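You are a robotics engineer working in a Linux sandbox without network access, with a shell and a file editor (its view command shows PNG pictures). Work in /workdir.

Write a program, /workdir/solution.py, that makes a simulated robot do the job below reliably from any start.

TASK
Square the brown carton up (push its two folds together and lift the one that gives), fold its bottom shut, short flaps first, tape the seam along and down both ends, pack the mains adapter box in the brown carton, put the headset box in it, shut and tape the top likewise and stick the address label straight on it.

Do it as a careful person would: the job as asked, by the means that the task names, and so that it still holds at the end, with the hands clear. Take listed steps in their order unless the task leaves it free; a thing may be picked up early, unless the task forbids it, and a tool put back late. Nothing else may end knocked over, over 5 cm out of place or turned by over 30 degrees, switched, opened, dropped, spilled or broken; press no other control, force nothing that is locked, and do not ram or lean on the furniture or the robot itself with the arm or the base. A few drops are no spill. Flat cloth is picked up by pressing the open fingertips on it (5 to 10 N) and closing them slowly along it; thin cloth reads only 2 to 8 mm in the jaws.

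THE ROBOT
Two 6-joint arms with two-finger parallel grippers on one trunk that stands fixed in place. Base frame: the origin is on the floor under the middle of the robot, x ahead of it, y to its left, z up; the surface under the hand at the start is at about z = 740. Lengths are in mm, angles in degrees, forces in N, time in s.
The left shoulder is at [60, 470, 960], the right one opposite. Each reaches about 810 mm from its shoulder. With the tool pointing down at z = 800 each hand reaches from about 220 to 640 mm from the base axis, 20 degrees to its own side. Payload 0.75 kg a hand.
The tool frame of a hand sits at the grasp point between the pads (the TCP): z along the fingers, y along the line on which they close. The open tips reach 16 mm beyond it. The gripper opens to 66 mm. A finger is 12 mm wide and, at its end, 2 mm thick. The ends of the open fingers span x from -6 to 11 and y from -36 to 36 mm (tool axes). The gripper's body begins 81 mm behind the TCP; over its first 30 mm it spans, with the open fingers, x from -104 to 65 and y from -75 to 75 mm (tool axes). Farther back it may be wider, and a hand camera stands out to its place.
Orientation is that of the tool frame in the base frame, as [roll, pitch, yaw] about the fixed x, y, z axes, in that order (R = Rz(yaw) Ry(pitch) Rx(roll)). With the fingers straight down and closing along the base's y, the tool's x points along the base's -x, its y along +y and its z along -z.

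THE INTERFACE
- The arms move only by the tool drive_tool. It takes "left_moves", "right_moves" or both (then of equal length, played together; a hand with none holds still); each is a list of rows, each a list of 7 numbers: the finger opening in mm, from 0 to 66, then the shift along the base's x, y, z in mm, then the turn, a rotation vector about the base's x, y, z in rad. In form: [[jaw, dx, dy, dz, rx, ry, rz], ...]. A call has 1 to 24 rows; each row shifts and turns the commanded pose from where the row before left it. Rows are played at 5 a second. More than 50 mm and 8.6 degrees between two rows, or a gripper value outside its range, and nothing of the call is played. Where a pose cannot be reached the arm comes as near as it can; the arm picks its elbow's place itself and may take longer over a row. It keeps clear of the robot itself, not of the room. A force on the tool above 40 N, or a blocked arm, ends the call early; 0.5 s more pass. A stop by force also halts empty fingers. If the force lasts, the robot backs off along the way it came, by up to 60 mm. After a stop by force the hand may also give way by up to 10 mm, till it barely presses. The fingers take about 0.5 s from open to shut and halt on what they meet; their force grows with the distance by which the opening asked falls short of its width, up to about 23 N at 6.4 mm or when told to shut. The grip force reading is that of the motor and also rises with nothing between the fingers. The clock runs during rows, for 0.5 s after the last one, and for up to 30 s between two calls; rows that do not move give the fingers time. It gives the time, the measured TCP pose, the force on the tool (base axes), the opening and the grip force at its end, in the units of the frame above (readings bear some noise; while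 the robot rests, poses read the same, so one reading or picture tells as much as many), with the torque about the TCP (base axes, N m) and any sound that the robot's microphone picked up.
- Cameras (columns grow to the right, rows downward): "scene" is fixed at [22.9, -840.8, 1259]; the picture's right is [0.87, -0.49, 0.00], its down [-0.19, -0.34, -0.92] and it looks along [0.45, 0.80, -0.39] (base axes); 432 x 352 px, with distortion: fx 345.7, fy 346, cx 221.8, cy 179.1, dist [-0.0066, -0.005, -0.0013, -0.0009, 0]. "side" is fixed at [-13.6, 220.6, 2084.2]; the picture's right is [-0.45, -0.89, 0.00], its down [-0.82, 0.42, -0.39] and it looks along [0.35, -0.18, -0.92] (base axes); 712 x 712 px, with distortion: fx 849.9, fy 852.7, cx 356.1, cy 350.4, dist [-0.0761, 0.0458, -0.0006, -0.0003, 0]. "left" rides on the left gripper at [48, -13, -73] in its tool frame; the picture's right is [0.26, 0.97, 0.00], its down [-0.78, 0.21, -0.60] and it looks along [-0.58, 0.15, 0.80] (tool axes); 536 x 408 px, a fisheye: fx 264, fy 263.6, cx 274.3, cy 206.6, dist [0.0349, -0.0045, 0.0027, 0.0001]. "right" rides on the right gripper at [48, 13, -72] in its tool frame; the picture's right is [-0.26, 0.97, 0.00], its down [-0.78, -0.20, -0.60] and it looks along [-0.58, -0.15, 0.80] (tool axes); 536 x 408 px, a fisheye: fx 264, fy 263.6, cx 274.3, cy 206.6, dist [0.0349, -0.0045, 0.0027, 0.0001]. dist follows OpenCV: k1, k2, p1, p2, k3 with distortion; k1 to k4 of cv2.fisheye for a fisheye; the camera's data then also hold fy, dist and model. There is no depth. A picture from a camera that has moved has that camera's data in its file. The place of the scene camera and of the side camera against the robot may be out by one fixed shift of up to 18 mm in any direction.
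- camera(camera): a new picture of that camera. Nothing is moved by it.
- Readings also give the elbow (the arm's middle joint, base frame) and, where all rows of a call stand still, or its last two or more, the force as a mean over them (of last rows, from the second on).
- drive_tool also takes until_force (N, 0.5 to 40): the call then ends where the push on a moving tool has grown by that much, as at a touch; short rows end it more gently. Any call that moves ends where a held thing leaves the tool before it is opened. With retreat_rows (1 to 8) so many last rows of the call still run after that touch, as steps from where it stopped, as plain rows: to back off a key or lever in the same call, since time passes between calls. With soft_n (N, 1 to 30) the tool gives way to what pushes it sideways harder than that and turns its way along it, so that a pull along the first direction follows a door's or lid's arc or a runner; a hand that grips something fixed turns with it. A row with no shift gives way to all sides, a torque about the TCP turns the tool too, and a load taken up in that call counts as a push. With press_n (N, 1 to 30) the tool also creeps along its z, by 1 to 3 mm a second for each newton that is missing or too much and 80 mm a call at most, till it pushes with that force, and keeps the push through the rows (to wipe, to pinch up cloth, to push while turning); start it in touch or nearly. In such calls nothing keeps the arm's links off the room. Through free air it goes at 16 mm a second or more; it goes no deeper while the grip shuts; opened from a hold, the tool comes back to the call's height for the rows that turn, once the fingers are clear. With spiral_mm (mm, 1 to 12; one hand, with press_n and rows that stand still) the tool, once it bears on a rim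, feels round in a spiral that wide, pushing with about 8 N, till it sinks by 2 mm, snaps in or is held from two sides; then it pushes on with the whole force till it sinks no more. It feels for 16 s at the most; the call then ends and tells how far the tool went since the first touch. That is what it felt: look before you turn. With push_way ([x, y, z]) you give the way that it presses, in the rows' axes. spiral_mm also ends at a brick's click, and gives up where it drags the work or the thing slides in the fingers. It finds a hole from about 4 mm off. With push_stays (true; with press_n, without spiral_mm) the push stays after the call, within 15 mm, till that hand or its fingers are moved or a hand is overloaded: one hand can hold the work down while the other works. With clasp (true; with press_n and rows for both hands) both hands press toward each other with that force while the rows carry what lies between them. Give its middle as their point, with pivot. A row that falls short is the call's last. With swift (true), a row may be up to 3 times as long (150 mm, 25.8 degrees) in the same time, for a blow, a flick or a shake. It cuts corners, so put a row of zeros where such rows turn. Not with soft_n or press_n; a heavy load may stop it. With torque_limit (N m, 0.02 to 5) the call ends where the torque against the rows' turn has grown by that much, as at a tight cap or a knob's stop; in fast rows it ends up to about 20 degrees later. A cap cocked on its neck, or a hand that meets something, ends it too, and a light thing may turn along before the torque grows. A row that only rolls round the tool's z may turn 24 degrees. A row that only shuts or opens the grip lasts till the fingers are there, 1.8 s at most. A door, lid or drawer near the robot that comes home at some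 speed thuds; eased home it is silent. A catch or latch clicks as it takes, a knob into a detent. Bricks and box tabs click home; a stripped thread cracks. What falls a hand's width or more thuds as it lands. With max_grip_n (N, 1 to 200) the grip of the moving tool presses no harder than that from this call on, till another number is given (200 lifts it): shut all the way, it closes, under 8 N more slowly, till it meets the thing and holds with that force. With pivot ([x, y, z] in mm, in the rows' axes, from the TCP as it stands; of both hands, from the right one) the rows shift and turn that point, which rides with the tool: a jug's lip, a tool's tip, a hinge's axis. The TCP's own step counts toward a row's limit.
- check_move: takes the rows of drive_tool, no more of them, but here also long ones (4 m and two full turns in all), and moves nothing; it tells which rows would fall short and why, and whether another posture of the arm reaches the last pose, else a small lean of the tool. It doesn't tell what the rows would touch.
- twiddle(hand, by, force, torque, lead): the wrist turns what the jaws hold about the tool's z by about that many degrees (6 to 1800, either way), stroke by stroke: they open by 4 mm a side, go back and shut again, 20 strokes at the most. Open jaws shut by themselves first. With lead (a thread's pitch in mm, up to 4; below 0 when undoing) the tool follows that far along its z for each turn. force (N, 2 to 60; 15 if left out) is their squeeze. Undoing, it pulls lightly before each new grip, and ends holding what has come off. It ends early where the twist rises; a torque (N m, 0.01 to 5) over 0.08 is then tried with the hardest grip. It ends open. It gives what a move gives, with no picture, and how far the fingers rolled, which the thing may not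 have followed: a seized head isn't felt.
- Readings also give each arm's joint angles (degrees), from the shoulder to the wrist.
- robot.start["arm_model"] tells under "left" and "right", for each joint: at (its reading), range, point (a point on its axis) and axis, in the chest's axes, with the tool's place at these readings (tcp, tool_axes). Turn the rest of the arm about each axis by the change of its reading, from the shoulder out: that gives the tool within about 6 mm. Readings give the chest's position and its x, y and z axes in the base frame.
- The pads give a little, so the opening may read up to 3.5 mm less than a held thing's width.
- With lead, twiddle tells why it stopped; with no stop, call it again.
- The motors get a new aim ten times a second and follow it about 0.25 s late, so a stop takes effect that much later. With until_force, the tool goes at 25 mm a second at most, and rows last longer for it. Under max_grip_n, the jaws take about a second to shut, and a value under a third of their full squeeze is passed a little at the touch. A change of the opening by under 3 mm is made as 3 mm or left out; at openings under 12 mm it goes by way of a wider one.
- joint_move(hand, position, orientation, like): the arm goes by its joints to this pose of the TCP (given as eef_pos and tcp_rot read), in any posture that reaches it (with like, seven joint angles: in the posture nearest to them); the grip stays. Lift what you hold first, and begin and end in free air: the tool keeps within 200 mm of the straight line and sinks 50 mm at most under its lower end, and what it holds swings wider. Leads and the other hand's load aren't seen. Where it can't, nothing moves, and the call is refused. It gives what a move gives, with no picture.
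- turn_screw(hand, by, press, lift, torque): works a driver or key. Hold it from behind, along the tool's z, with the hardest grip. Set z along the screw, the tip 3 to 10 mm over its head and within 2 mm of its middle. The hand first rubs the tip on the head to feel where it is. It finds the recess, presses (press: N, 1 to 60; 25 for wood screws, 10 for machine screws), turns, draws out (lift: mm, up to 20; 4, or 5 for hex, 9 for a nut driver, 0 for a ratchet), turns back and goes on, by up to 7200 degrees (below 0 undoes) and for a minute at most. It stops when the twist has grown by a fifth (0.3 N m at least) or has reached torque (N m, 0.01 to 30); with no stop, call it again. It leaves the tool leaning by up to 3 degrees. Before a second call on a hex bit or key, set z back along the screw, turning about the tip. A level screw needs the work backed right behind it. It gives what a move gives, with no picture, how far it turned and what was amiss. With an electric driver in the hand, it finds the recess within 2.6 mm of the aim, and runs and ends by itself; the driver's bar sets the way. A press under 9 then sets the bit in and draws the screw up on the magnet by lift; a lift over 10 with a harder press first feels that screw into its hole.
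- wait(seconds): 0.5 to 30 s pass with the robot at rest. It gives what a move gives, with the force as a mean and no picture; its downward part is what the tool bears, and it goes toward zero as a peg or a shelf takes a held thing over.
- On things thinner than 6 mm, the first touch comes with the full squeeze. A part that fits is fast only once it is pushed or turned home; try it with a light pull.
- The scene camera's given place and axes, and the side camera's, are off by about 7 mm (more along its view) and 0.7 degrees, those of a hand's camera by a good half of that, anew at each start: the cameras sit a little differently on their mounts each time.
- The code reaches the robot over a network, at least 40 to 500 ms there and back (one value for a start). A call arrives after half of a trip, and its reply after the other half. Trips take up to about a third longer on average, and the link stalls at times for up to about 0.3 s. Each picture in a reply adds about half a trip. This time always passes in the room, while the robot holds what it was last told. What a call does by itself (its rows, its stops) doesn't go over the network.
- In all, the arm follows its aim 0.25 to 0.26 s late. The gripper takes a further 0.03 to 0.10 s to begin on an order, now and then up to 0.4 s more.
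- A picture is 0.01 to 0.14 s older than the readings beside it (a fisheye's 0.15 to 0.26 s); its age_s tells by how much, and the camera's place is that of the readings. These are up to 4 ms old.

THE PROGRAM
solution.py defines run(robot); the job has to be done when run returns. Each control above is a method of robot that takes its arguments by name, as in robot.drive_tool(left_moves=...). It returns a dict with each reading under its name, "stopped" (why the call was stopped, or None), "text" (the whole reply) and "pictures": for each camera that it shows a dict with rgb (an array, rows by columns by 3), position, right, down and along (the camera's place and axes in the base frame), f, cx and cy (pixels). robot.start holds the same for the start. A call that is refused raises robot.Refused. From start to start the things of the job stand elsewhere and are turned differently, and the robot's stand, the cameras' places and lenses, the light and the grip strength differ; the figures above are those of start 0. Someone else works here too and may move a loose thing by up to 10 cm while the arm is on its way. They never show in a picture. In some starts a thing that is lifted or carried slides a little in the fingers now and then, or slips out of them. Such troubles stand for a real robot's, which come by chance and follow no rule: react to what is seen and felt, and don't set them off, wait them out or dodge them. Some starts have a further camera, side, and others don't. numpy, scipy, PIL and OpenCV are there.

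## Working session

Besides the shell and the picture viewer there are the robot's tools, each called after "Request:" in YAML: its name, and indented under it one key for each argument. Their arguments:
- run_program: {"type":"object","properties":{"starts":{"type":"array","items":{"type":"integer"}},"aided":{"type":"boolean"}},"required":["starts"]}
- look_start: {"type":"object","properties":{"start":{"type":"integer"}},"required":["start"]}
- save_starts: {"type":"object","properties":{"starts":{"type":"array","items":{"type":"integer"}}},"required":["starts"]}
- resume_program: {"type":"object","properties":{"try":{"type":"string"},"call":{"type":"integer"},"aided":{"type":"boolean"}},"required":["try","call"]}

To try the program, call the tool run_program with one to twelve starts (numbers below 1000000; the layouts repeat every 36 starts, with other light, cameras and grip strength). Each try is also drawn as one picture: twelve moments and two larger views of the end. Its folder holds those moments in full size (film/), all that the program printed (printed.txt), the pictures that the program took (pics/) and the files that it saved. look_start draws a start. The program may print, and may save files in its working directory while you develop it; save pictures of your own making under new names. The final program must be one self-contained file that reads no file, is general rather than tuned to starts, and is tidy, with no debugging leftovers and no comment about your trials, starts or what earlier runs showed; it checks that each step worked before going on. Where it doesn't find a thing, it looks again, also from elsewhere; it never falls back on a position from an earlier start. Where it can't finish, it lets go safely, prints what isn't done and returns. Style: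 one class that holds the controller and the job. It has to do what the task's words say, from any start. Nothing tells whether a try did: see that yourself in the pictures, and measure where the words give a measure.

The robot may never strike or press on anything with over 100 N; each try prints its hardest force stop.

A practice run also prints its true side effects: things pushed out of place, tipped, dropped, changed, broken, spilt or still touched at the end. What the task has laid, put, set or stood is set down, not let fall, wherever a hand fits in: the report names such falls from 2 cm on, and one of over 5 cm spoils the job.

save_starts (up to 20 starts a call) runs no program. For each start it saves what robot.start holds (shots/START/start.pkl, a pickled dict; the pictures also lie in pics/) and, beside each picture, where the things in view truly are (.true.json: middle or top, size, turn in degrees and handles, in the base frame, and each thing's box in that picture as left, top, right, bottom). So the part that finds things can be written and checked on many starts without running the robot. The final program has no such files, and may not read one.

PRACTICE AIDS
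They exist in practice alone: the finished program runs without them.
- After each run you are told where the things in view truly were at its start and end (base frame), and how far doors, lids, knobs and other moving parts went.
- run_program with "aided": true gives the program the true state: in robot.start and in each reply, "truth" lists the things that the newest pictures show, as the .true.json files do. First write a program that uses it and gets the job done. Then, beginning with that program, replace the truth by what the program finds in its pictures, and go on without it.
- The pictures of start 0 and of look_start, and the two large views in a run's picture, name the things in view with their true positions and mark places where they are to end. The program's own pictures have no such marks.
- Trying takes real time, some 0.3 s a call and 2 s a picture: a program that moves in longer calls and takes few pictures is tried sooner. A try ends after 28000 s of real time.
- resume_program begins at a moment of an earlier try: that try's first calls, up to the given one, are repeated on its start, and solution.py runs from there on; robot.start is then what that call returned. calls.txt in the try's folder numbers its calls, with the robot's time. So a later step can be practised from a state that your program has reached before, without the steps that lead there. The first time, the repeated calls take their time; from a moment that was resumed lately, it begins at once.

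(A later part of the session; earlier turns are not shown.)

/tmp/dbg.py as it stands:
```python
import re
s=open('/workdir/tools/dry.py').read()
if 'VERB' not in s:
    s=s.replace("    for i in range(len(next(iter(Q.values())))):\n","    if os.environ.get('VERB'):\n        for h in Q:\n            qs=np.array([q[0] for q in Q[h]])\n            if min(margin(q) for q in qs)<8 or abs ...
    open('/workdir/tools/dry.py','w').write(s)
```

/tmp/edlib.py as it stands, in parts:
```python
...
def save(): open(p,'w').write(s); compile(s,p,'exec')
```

```bash
cd /workdir; python3 - <<'E'
from PIL import Image
ims=[]
for s in range(216,228):
    im=Image.open(f'runs/098_start{s}/film.png'); 
    w,h=im.size
    ims.append(im.crop((0,h-400,w,h)))
    
print(im.size)
for k in range(3):
    out=Image.new('RGB',(1280,1600))
    for i in range(4): out.paste(ims[4*k+i],(0,400*i))
    out.save(f'/tmp/ends{k}.png')
E
sed -n 1350,1405p src/main.py; sed -n 1620,1750p src/main.py
```

```text
(1280, 1000)
        self.held["left"] = None
        self.move([inside(end, 40, 66), inside(entry, 140, 66, 4), inside(entry - 15, 190, 66, 15)], step=15)

    # ---------------------------------------------------------------- label

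    @staticmethod
    def on_label(point, yaw, pitch, twist, jaw):
        """The left hand's flat pinch on the end of a label that points along yaw."""
        axes = frame(cos(pitch) * heading(yaw) - sin(pitch) * Z, heading(yaw - 90))
        return Packer.pose(point, axes @ rot(Y, twist), jaw)

    def at_feeder(self, grasp, back, up, jaw):
        place, (twist, pitch) = self.things[LABEL], grasp
        yaw = wrap(place[2], 180)
        return self.on_label(vec(*place[:2], LABEL_Z + up) - (39 + back) * heading(yaw), yaw, pitch, twist, jaw)

    def pull_label(self, grasp):
        wide = 16 + grasp[1] / 2
        self.swing(self.at_feeder(grasp, 50, 65, wide))
        self.move(self.at_feeder(grasp, 34, 4, wide))
        self.move([self.at_feeder(grasp, 0, 0, jaw) for jaw in (wide, 0, 0, 0, 0)], step=8)
        self.held["left"], self.label_pulled = LABEL, True
        self.move(self.at_feeder(grasp, 30, 10, 0), step=6)
        self.move(self.at_feeder(grasp, 40, 100, 0), step=10)

    def lay_label(self, twist):
        """Touch the label's free end down, lower the rest onto the carton and let go while a finger holds it."""
        middle = -0.9 * abs(twist)

        def held(rise, pitch, jaw=0, up=0, back=0):
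            point = self.at(middle + 57 - 96 * cos(rise) - back, -30, 5 + 96 * sin(rise) + up)
            return self.on_label(point, self.carton[2], pitch, twist, jaw)

        self.swing(held(25, 10, 0, 60), self.finger_on_top(150, -30, 120))
        self.move(held(25, 10, 0, 8), step=10)
        self.move([held(25, 10), held(18, 12), held(10, 17), held(3, 23)], step=6)
        self.expect(norm(self.lag("left")) < 15, "the label cannot be lowered")
        self.move(right=self.finger_on_top(middle + 10, -30, 40))
        self.move(right=[self.finger_on_top(middle + 10, -30, 5, force) for force in (0, 8)], step=8)
        self.held["left"] = None
        self.move([held(3, 23, 5, 2)] * 3 + [held(3, 23, 5, 2, 35)], step=6)
        self.move(held(3, 23, 5, 60, 70))
        self.move(right=[self.finger_on_top(middle + 10, -30, z) for z in (5, 22)], step=10)
        self.press_label(middle, -30)

    def finger_on_top(self, a, b, z, force=0, jaw=0):
        return self.pose(self.at(a, b, z), frame(lean(-self.along, 25), self.along), jaw, -force * Z)

    def press_label(self, a, b):
        for spot in a + vec(45, 15, -15, -45):
            self.move(right=[self.finger_on_top(spot, b, z, force, 50) for z, force in
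                             ((22, 0), (5, 0), (5, 10), (5, 0), (22, 0))], step=12)
        self.move(right=self.finger_on_top(40, b, 110))

    # ---------------------------------------------------------------- where to do what

    def label_grasp(self):
        """The twist and pitch of the pinch with which the label is best pulled and laid, and what that costs."""
        laying = {twist: self.rehearse(lambda: self.lay_label(twist))[0] for twist in range(-40, 41, 10)}
        return self.choose(grid(laying, (15, 22, 29, 36)), self.pull_label,
                           lambda grasp: laying[grasp[0]] + abs(grasp[0]) / 5 + (grasp[1] - 15) / 3,
                           ignore=[LABEL], with_carton=True)

    def make_room_for_label(self):
        """Carry the carton aside if it stands in the way of the hand that fetches the label."""
        def motion(place):
            if place is not here:
                self.trial["cost"] += 5
                self.carry_motion(place)
            self.assume(self.carton, self.top)
            self.trial["cost"] += self.label_grasp()[1]

        here = self.carton[:3]
        self.settle_on("labelling", [here, *self.places(range(-240, 1, 40), (-60, -45))], motion, here, vec(40, 40, 15))
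        if self.plan["labelling"] is not here:
            self.carry_motion(self.plan["labelling"])
            self.look_at_carton(long=1, short=0.1)

    def label_on_carton(self):
        """Where the label lies on the carton, as (a, b, turn), if it does."""
        views = self.look_at_carton(long=1, short=0.1)
        place = self.find(LABEL, views, np.r_[self.at(-10, -30, 0)[:2], self.carton[2]], TABLE + UPRIGHT + 5 - LABEL_Z)
        if place is not None:
            a, b, turn = (place - self.carton[:3]) @ rot(Z, self.carton[2])
            if abs(a) < 100 and abs(b) < 65:
                return a, b, wrap(turn, 180)
        return None

    def stick_label(self):
        if not self.label_pulled:
            self.make_room_for_label()
        self.swing(right=self.rest_pose("right"))
        if not self.label_pulled:
            self.close_in(LABEL, "left", lambda: self.at_feeder(self.label_grasp()[0], 60, 65, 66))
            self.plan["label"] = self.label_grasp()[0]
            self.pull_label(self.plan["label"])
        laid = self.held["left"] == LABEL
        if laid:
            self.lay_label(self.plan["label"][0])
        place = self.label_on_carton()
        self.label_pulled = place is not None
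        self.expect(place is not None, "the label is not on the carton")
        if not laid:
            self.swing(right=self.finger_on_top(*place[:2], 110))
            self.press_label(*place[:2])
        self.expect(abs(place[2]) < 8, "the label is askew")

    def withdraw(self):
        """After trouble: set the carton down, let go of all but a part or the gun, and lift the hands clear."""
        bearers = [hand for hand in HANDS if self.held[hand] == CARTON]
        for _ in range(16):
            if not bearers or any(self.lag(hand)[2] < -8 or self.fingertip(hand)[2] < TABLE + 25 for hand in bearers):
                break
            self.move(**{hand: (self.goal[hand][0] - 12 * Z, *self.goal[hand][1:]) for hand in bearers})
        for hand in HANDS:
            if self.held[hand] == CARTON or (self.held[hand] != LABEL and self.gap(hand) < 10):
                self.held[hand] = None
        self.move(*([self.shifted(hand, NOUGHT, 0 if self.held[hand] else min(66, self.gap(hand) + 25))] * 2
                    for hand in HANDS))
        with contextlib.suppress(RuntimeError):
            self.move(*(self.shifted(hand, -35 * self.tool(hand)[1][:, 2]) for hand in HANDS), step=15)
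        crowded = norm(self.fingertip("left") - self.fingertip("right")) < 300
        for hand in sorted(HANDS, key=lambda hand: -self.fingertip(hand)[2]):
            lowest = min(self.fingertip(hand)[2], self.hand_points(hand, self.aim[hand], 0)[:, 2].min() + 60)
            with contextlib.suppress(RuntimeError):
                self.move(**{hand: self.shifted(hand, max(0, 1000 - lowest) * Z)}, step=15)
                self.move(**{hand: self.shifted(hand, -120 * crowded * SIDE[hand] * Y)}, step=15)
        for hand in HANDS:
            self.anchor(hand, self.goal[hand])
        if self.held["right"] == GUN:
            self.put_gun_back()
        self.grip = None

    def recover(self):
        self.withdraw()
        if self.plan and not self.held["left"]:
            self.look_at_carton(skew=10, long=15, short=15 if max(self.carton[4::2]) < 25 else 0.1)

    def finish(self):
        if self.held["left"] in BOXES:
            room = np.vstack([part for _, part in self.carton_shape(self.carton)])
            self.park(self.held["left"], self.parking_place(self.held["left"], room)[0])
        if self.held["left"] == LABEL:
            self.swing(self.at_feeder(self.plan["label"], 0, 100, 0))
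            self.move([self.at_feeder(self.plan["label"], back, 8, jaw) for back, jaw in ((0, 0), (0, 12), (50, 12))],
                      step=8)
        self.swing(*map(self.rest_pose, HANDS))

    def attempt(self, name, step):
        try:
            step()
            return True
        except (RuntimeError, ValueError, LookupError, self.robot.Refused) as trouble:
            print(f"Could not {name}: {trouble}.")
            return False

    def steps(self):
        return [("look over the table", self.survey),
                ("make room", self.clear_the_way),
                ("open the carton", self.open_carton),
                ("stand it up", self.stand_carton),
                ("square it", self.square_carton),
                ("fold the short bottom flaps", lambda: self.shut_short_flaps(self.plan["bottom"])),
                ("shut and tape the bottom", self.shut_and_tape),
                ("turn the carton over", self.turn_over),
                ("spread its top flaps", self.open_mouth),
                (f"pack the {ADAPTER}", lambda: self.pack(ADAPTER)),
                (f"pack the {HEADSET}", lambda: self.pack(HEADSET)),
                ("fold the short top flaps", lambda: self.shut_short_flaps(self.plan["top"])),
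                ("shut and tape the top", self.shut_and_tape),
                ("stick the label on", self.stick_label)]

    def run(self):
        """Do the steps in order; a step that fails is tried again after a new look."""
        steps, failures = self.steps(), 0
        while steps and failures < 5:
            if self.attempt(*steps[0]):
                steps, failures = steps[1:], 0
            else:
                failures += 1
                self.attempt("recover", self.recover)
        self.attempt("withdraw the hands", self.finish)
        print("Not done: " + "; ".join(name for name, _ in steps) + "." if steps else "The job is done.")


def run(robot):
    Packer(robot).run()
```

View /tmp/ends0.png

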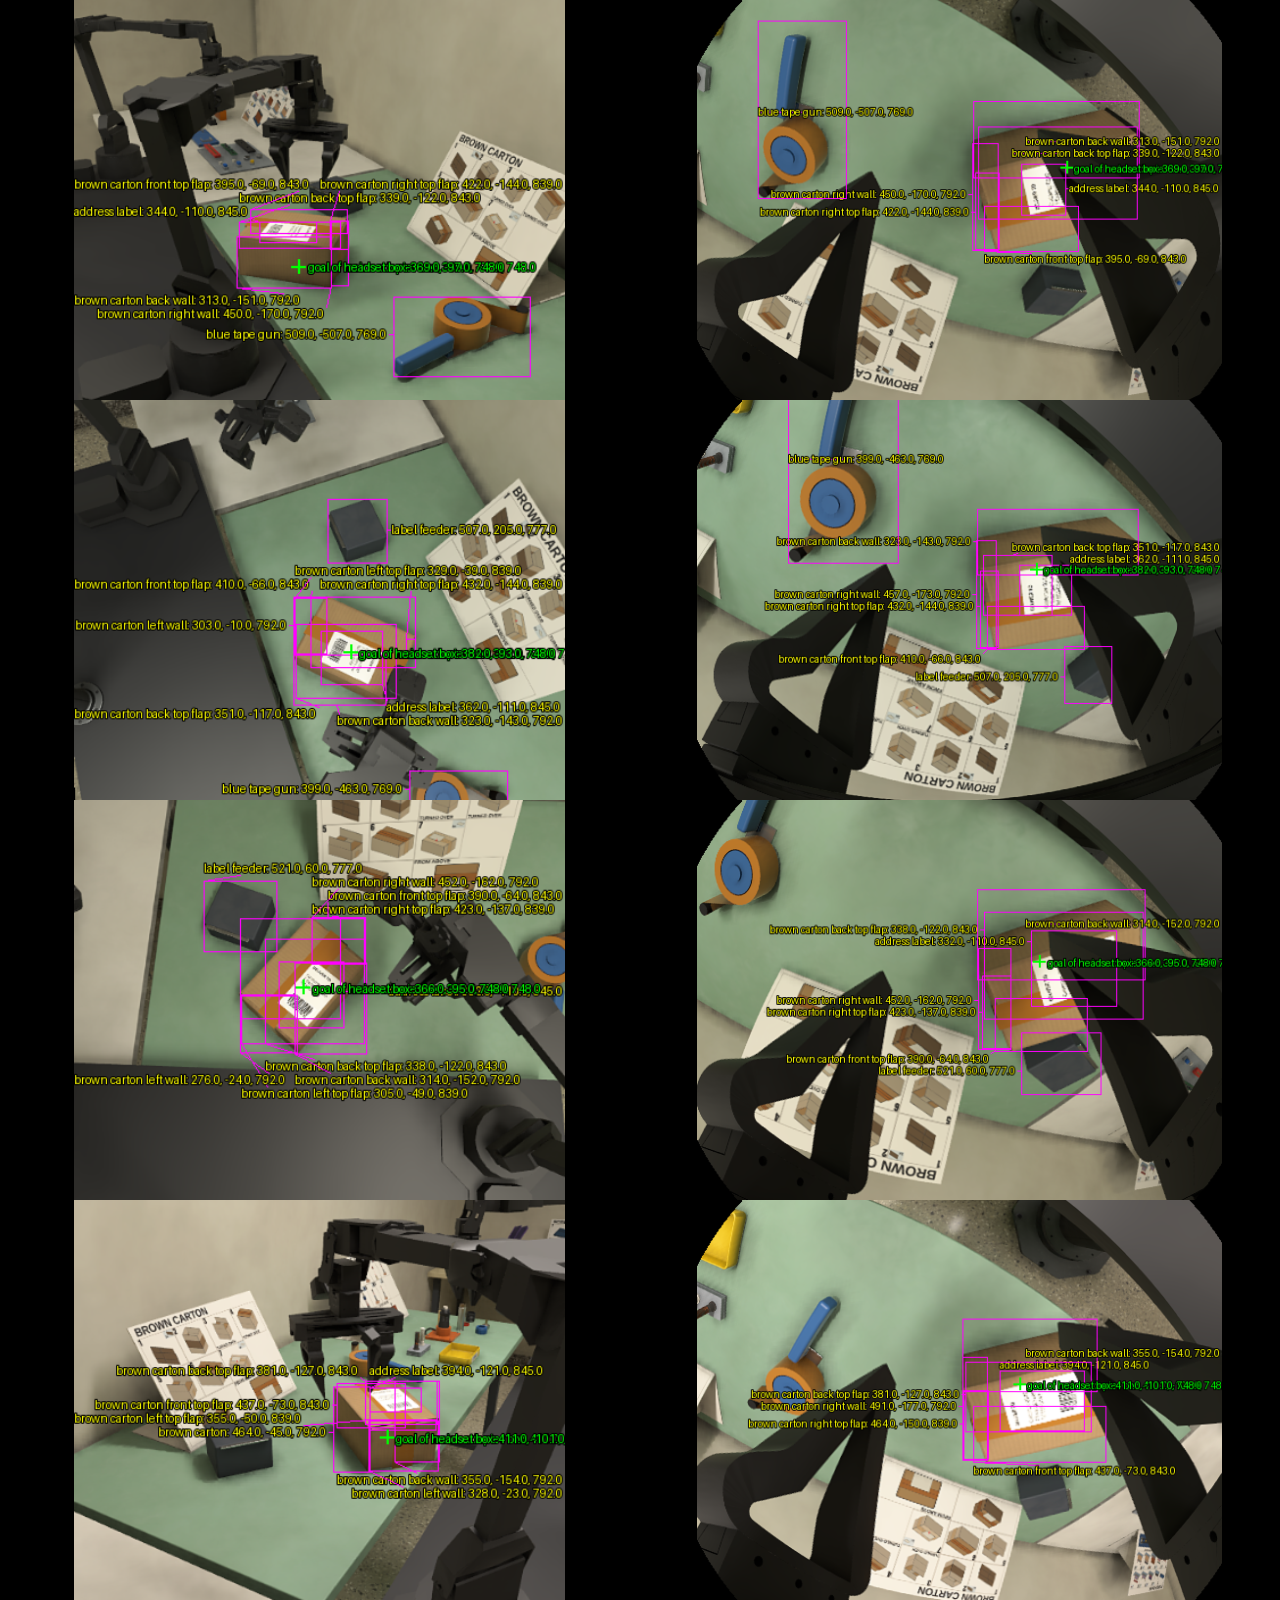

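View /tmp/ends1.png

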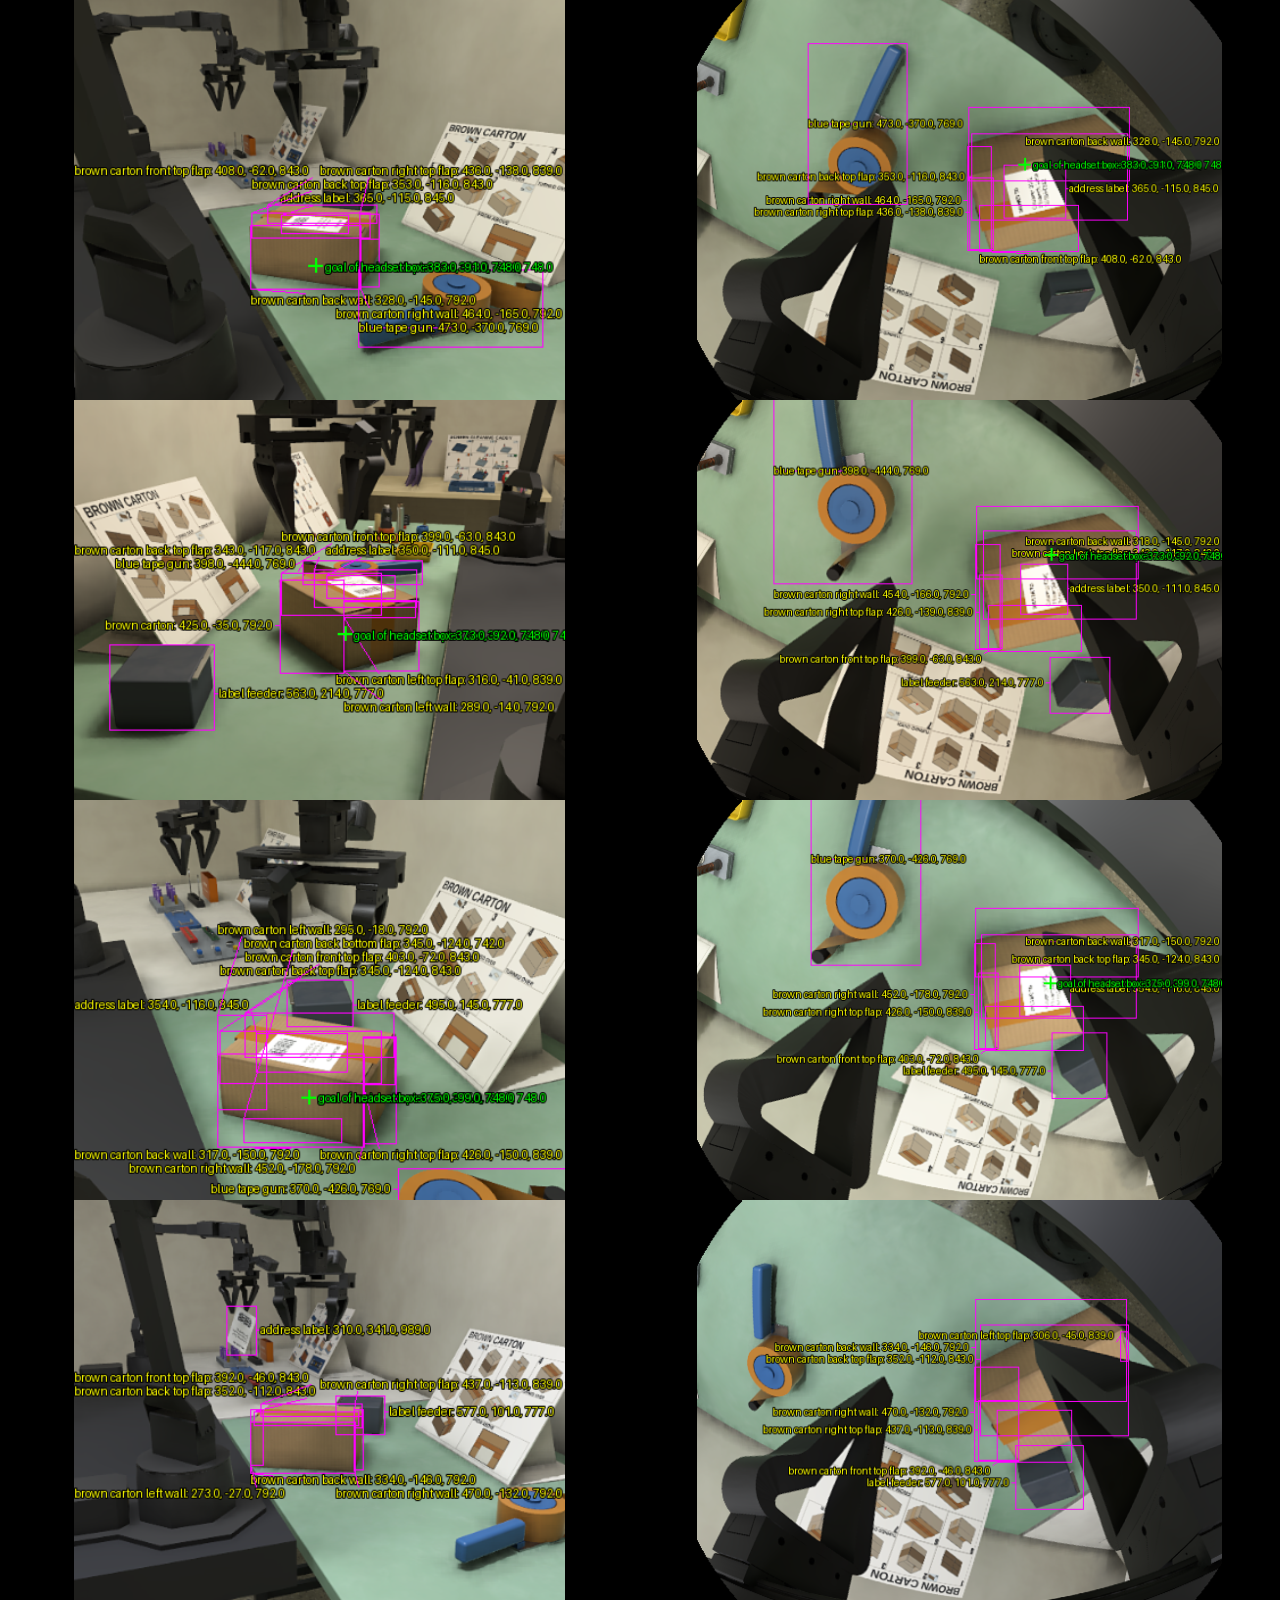

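View /tmp/ends2.png

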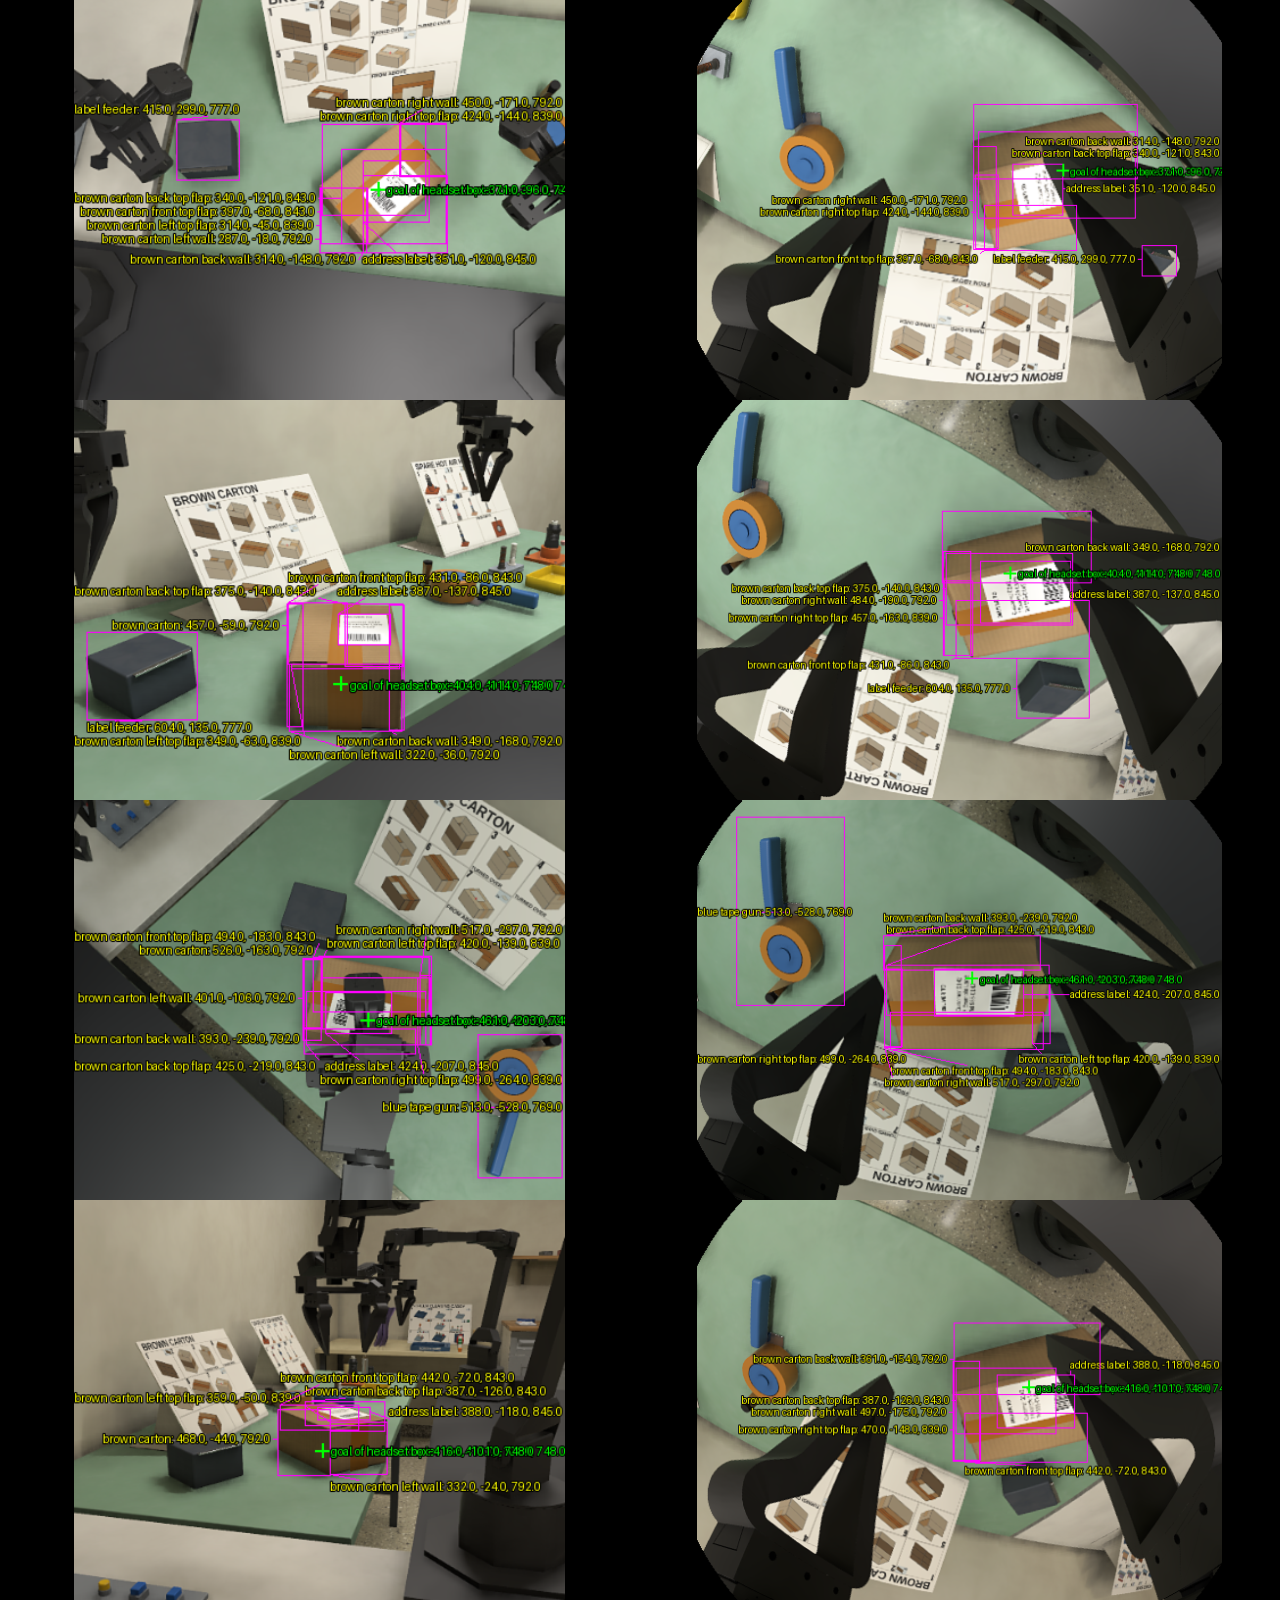

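```bash
cd /workdir; sed -n 375,420p runs/098_start223/calls.txt | cut -c1-260
```

```text
375 855.8 s drive_tool
376 857.2 s wait
377 857.5 s camera
378 858.0 s camera
379 864.3 s drive_tool
380 870.0 s drive_tool
381 871.9 s drive_tool
382 873.2 s wait
383 873.5 s camera
384 875.3 s drive_tool
385 876.8 s drive_tool
386 880.0 s drive_tool
387 882.0 s drive_tool
388 884.9 s drive_tool
389 890.6 s drive_tool
390 896.2 s drive_tool
391 898.3 s drive_tool
392 900.3 s drive_tool
393 903.0 s drive_tool
394 905.0 s drive_tool
395 907.7 s drive_tool
396 910.3 s drive_tool
397 911.8 s drive_tool
398 913.8 s drive_tool
399 917.7 s drive_tool
400 921.5 s drive_tool
401 925.4 s drive_tool
402 929.2 s drive_tool
403 931.0 s drive_tool
404 936.7 s drive_tool
405 940.5 s drive_tool
406 941.9 s wait
407 942.2 s camera
408 942.7 s camera
409 944.7 s drive_tool
410 946.1 s drive_tool
411 947.2 s drive_tool
412 948.2 s drive_tool
413 949.2 s drive_tool
414 950.3 s drive_tool
415 951.3 s joint_move
416 952.4 s joint_move
417 953.6 s drive_tool
418 955.0 s wait
419 955.3 s camera
420 955.8 s camera
```

```bash
cd /workdir; cat tools/dbg.py; cat tools/stub.py; ls runs/098_start223 runs/098_start223/film; ls runs/098_start223/pics | tail -60
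```

```text
"""dev subclass: logs pictures+truth, checkpoints, watchdog"""
import sys,os,pickle,time,glob,threading,traceback; sys.path.insert(0,'/workdir/src')
import main; from main import *
np.set_printoptions(precision=1,suppress=True,linewidth=200)
def watchdog(limit):
    def end(): print('WATCHDOG'); sys.stdout.flush(); os._exit(3)
    t=threading.Timer(limit,end); t.daemon=True; t.start()
class Spy:
    def __init__(s,robot,owner): s._r=robot; s._o=owner; s.start=robot.start; s.Refused=robot.Refused
    def __getattr__(s,n):
        def call(**k):
            r=getattr(s._r,n)(**k); s._o.calls+=1
            for t in r.get('truth') or []: s._o.T[t['name'].replace('brown carton ','').replace('brown ','')]=dict(t,t=r.get('time_s',s._o.reading['time_s']))
            return r
        return call
class Dbg(Packer):
    def __init__(s,robot,limit=900,load=None):
        watchdog(limit); s.T={}; s.calls=0; s.n=0; s.log=open('log.txt','w',buffering=1)
        if load is None: pickle.dump(robot.start,open('start.pkl','wb')); super().__init__(Spy(robot,s))
        else: s.restore(robot,load)
    def restore(s,robot,load):
        s.__dict__.update(pickle.load(open(glob.glob('/workdir/runs/%s/ck_%s.pkl'%load)[0],'rb'))); s.robot=Spy(robot,s); s.reading=robot.start
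    def ck(s,name):
        pickle.dump({k:v for k,v in s.__dict__.items() if k not in('robot','reading','log','trace','pics')},open('ck_%s.pkl'%name,'wb')); s.say('ck',name,'call',s.calls)
    def say(s,*a): print('%4.0f'%s.reading['time_s'],*a,file=s.log)
    def develop(s,hand,rgb,read):
        v=super().develop(hand,rgb,read); s.n+=1; v['n']=s.n
        pickle.dump(dict(hand=hand,rgb=cv2.imencode('.png',np.ascontiguousarray(rgb))[1],read=read,T=dict(s.T),t=s.reading['time_s'],by=[f.name for f in traceback.extract_stack() if f.filename.endswith('main.py')],
            state={k:getattr(s,k) for k in('offset','mount','tint','top','carton','things','grip')}),open('v%03d.pkl'%s.n,'wb'))
        return v
    # ---- truth logging
    G=(np.eye(2),np.zeros(2),0.)
    def mine(s,p): R,t,dy=s.G; return np.r_[R@vec(*p[:2])+t,p[2]+dy]
    def true_carton(s):
        T=s.T; c=(vec(*T['carton']['centre'])+vec(*T['back wall']['centre']))/2
        return s.mine(np.r_[c[:2],T['carton']['yaw']]),c[2]
    def flaps(s): return ' '.join('%s%.0f'%(''.join(w[0] for w in k.split()[:2]),v['now']) for k,v in sorted(s.T.items(),key=lambda kv:kv[0].split()[1:]+[kv[0]]) if 'now' in v and ('flap' in k or k=='left wall') and abs(v['now'])>2.5)
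    def shot(s,tag,cams=('scene',)):
        if s.trial is not None: return
        for c in cams:
            if c in s.robot.start["pictures"] or c!="side": cv2.imwrite('s%03d_%s_%s.jpg'%(s.calls,tag,c),s.robot.camera(camera=c)['pictures'][c]['rgb'][...,::-1])
        try: c,z=s.true_carton(); s.say(' .',tag,c,'z%.0f'%z,'tilt',s.T['carton']['tilt'],s.flaps(),s.heard[-60:]); s.heard=''
        except KeyError: s.say(' .',tag)
    def calibrate(s,views):
        super().calibrate(views)
        if 'back wall' in s.T:
            c=s.true_carton()[0]; dy=wrap(s.carton[2]-c[2],180); R=rot(Z,dy)[:2,:2]; s.G=(R,s.carton[:2]-R@c[:2],dy); s.say('calib',s.offset,'gauge',s.G[1],'%.1f'%dy)
    def look_at_carton(s,*a,**k):
        try: return super().look_at_carton(*a,**k)
        finally:
            try: c,z=s.true_carton(); e=s.carton[:3]-c; e[2]=wrap(e[2],180); s.say('look',s.carton.round(),'err',e,'z%.0f'%z,s.flaps(),'fit',s.lastfit)
            except KeyError: s.say('look',s.carton.round(),'fit',s.lastfit)
    def fit(s,*a,**k): r=super().fit(*a,**k); s.lastfit=(r[1],round(r[2],2)); return r
    def find(s,name,*a,**k):
        p=super().find(name,*a,**k); t=s.T.get('blue tape gun' if name==GUN else name)
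        e=None if p is None or t is None else p-s.mine(vec(*t['centre'][:2],t['yaw']+90*(name==LABEL)))
        if e is not None: e[2]=wrap(e[2],180)
        s.say('find',name,p,'err',e,s.lastfit); return p
    def inspect_tape(s):
        r=super().inspect_tape(); s.say('tape',*[''.join('?' if x!=x else str(int(np.clip(x*20+.5,0,9))) for x in a) for a in r],s.flaps(),s.lastfit); return r
    def make_plan(s): t=time.process_time(); r=super().make_plan(); s.say('plan',s.plan,'edge',s.edge,'cpu %.0f'%(time.process_time()-t)); return r
    def measure_grip(s):
        try: super().measure_grip()
        finally:
            p,R=s.grip; s.say('grip',p,'beta %.1f'%math.degrees(math.asin(R[0,2])),'y',R[:,1].round(2).tolist(),s.lastfit)
    trace=(); pics=('scene',)
    def play(s,paths,**k):
        try: super().play(paths,**k)
        finally:
            st=[f for f in traceback.extract_stack() if f.filename.endswith('main.py')]; w=[f for f in st if f.name in s.trace]
            if w:
                loc=lambda v:np.array([v@s.along,v@s.across,v[2]]).round().astype(int)
                def one(h):
                    p,R=s.tool(h); return '%s tip%s lag%s F%s g%.1f'%(h[0],loc(s.fingertip(h)-s.at(0,0,0)),loc(p+R@TIP-s.fingertip(h)),loc(vec(*s.reading[h+'_ft_force'])),s.gap(h))
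                line=' | '.join(map(one,paths)); heard=s.heard[-30:]; s.heard=''
                if w[-1].name in s.pics:
                    cv2.imwrite('s%03d_L%d.jpg'%(s.calls,w[-1].lineno),s.robot.camera(camera='scene')['pictures']['scene']['rgb'][...,::-1])
                    try: e=-s.err(s.carton); line+=' C%s %s'%(np.r_[loc(np.r_[e[:2],0])[:2],round(e[2])].astype(int),s.flaps())
                    except TypeError: pass
                    g=s.T.get('blue tape gun')
                    if w[-1].name=='tape_motion' and g and g.get('handles') and s.reading['time_s']-g['t']<1:
                        h=g['handles'][0]; h=h if isinstance(h,list) else h.get('centre') or h.get('point') or h.get('position'); c=s.true_carton()[0]; ac=heading(c[2]+90)*np.sign(heading(c[2]+90)@s.across)
                        M=lambda p:(np.r_[s.mine(np.r_[p[:2],0])[:2]-c[:2],0])@ac
                        line=line.replace(' C[',' G[b%.0f lean%.0f t%d] C['%(M(g['centre'])+1.48*(M(g['centre'])-M(h)),math.degrees((M(g['centre'])-M(h))/95),g['tilt']))
                s.say('  L%d'%w[-1].lineno,line,heard)
    adopt=True
    def err(s,carton):
        try: e=carton[:3]-s.true_carton()[0]; e[2]=wrap(e[2],180); return e
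        except KeyError: return None
    def glance(s,hands=HANDS,**k):
        if s.trial is not None: return
        was=s.carton; who=traceback.extract_stack()[-2].name
        try: super().glance(hands,**k); ok=''
        except RuntimeError:
            ok='REJECT'
            if s.adopt: raise
        finally: s.say('glance',who,s.lastcarton[0].round(),'err',s.err(s.lastcarton[0]),'was',s.err(was),s.lastcarton[1:],s.flaps())
        if not s.adopt and not(who=='take' and was[6]>80) and norm(was[:2]-s.carton[:2])<15: s.assume(was,s.top)
    def fit_carton(s,*a,**k): r=super().fit_carton(*a,**k); s.lastcarton=(r[0],r[1],round(r[2],2)); s.lastfit=s.lastcarton[1:]; return r
    def lag(s,hand):
        l=super().lag(hand)
        if s.trial is None and not s.trace: s.say('  lag',hand,vec(l@s.along,l@s.across,l[2]),'at',((s.goal[hand][0]-s.at(0,0,0))@rot(Z,s.carton[2])).round(),s.heard[-30:]); s.heard=''
        return l
    def is_packed(s,name): r=super().is_packed(name); t=s.T.get(name,{}); s.say('packed',name,r,((vec(*t['centre'])-s.at(0,0,0))@rot(Z,s.carton[2])).round() if t else '',t.get('yaw'),t.get('tilt')); return r
    def plan_opening(s,**k): r=super().plan_opening(**k); s.say('opening',s.plan['opening'],{k[:5]:round(v) for k,v in s.clearances(r).items() if v<25}); return r
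    def park_motion(s,n,p):
        if s.trial is None: s.say('park',n,p)
        super().park_motion(n,p)
    def attempt(s,name,step):
        try: step()
        except Exception as e:
            s.say('FAIL',name,repr(e),[(f.name,f.lineno) for f in traceback.extract_tb(e.__traceback__) if f.filename.endswith('main.py')],'call',s.calls); print('FAIL',name,repr(e)[:120]); s.shot('fail',('scene','side'))
            s.fails=getattr(s,'fails',0)+1
            if s.fails>=s.most or not isinstance(e,(RuntimeError,s.robot.Refused)): raise StopIteration
            return False
        names=[n for n,_ in Packer.steps(s)]
        if name in names: s.ck(str(names.index(name)))
        return True
    def steps(s): return super().steps()[s.span]
    def go(s,first=0,last=99,most=4):
        s.span=slice(first,last+1); s.most=most; s.fails=0
        try: s.run()
        except StopIteration: print('given up')
        import resource; s.say('end cpu %.0f'%time.process_time(),'MB',resource.getrusage(0).ru_maxrss//1000)
def hook(name):
    def f(s,*a,**k):
        r=getattr(Packer,name)(s,*a,**k); s.shot(name); return r
    setattr(Dbg,name,f)
for name in'take_box'.split(): hook(name)
import sys; sys.path.insert(0,'/workdir/tools')
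from dbg import *
def run(robot):
    d=Dbg(robot,2400); d.trace=('push_folds','drag_motion','fold_long_flaps','tape_motion','fold_short_flaps','stand_motion','square_motion','lay_label','pull_label','flip_motion','carry_motion','pack_motion','take_box','take_gun','put_gun_back','splay_motion'); d.pics=(); d.go(most=7)
runs/098_start223:
calls.txt
film
film.png
pics
printed.txt
solution.py

runs/098_start223/film:
00_0s.png
01_54s.png
02_96s.png
03_139s.png
04_205s.png
05_289s.png
06_402s.png
07_558s.png
08_768s.png
09_903s.png
10_1057s.png
11_1199s.png
482_left.json
482_left.png
485_left.json
485_left.png
488_left.json
488_left.png
491_left.json
491_left.png
503_left.json
503_left.png
504_right.json
504_right.png
508_left.json
508_left.png
511_left.json
511_left.png
514_left.json
514_left.png
517_left.json
517_left.png
520_left.json
520_left.png
524_left.json
524_left.png
535_left.json
535_left.png
536_right.json
536_right.png
540_left.json
540_left.png
543_left.json
543_left.png
546_left.json
546_left.png
549_left.json
549_left.png
552_left.json
552_left.png
556_left.json
556_left.png
567_left.json
567_left.png
568_right.json
568_right.png
572_left.json
572_left.png
575_left.json
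575_left.png
578_left.json
578_left.png
581_left.json
581_left.png
585_left.json
585_left.png
588_left.json
588_left.png
599_left.json
599_left.png
600_right.json
600_right.png
```

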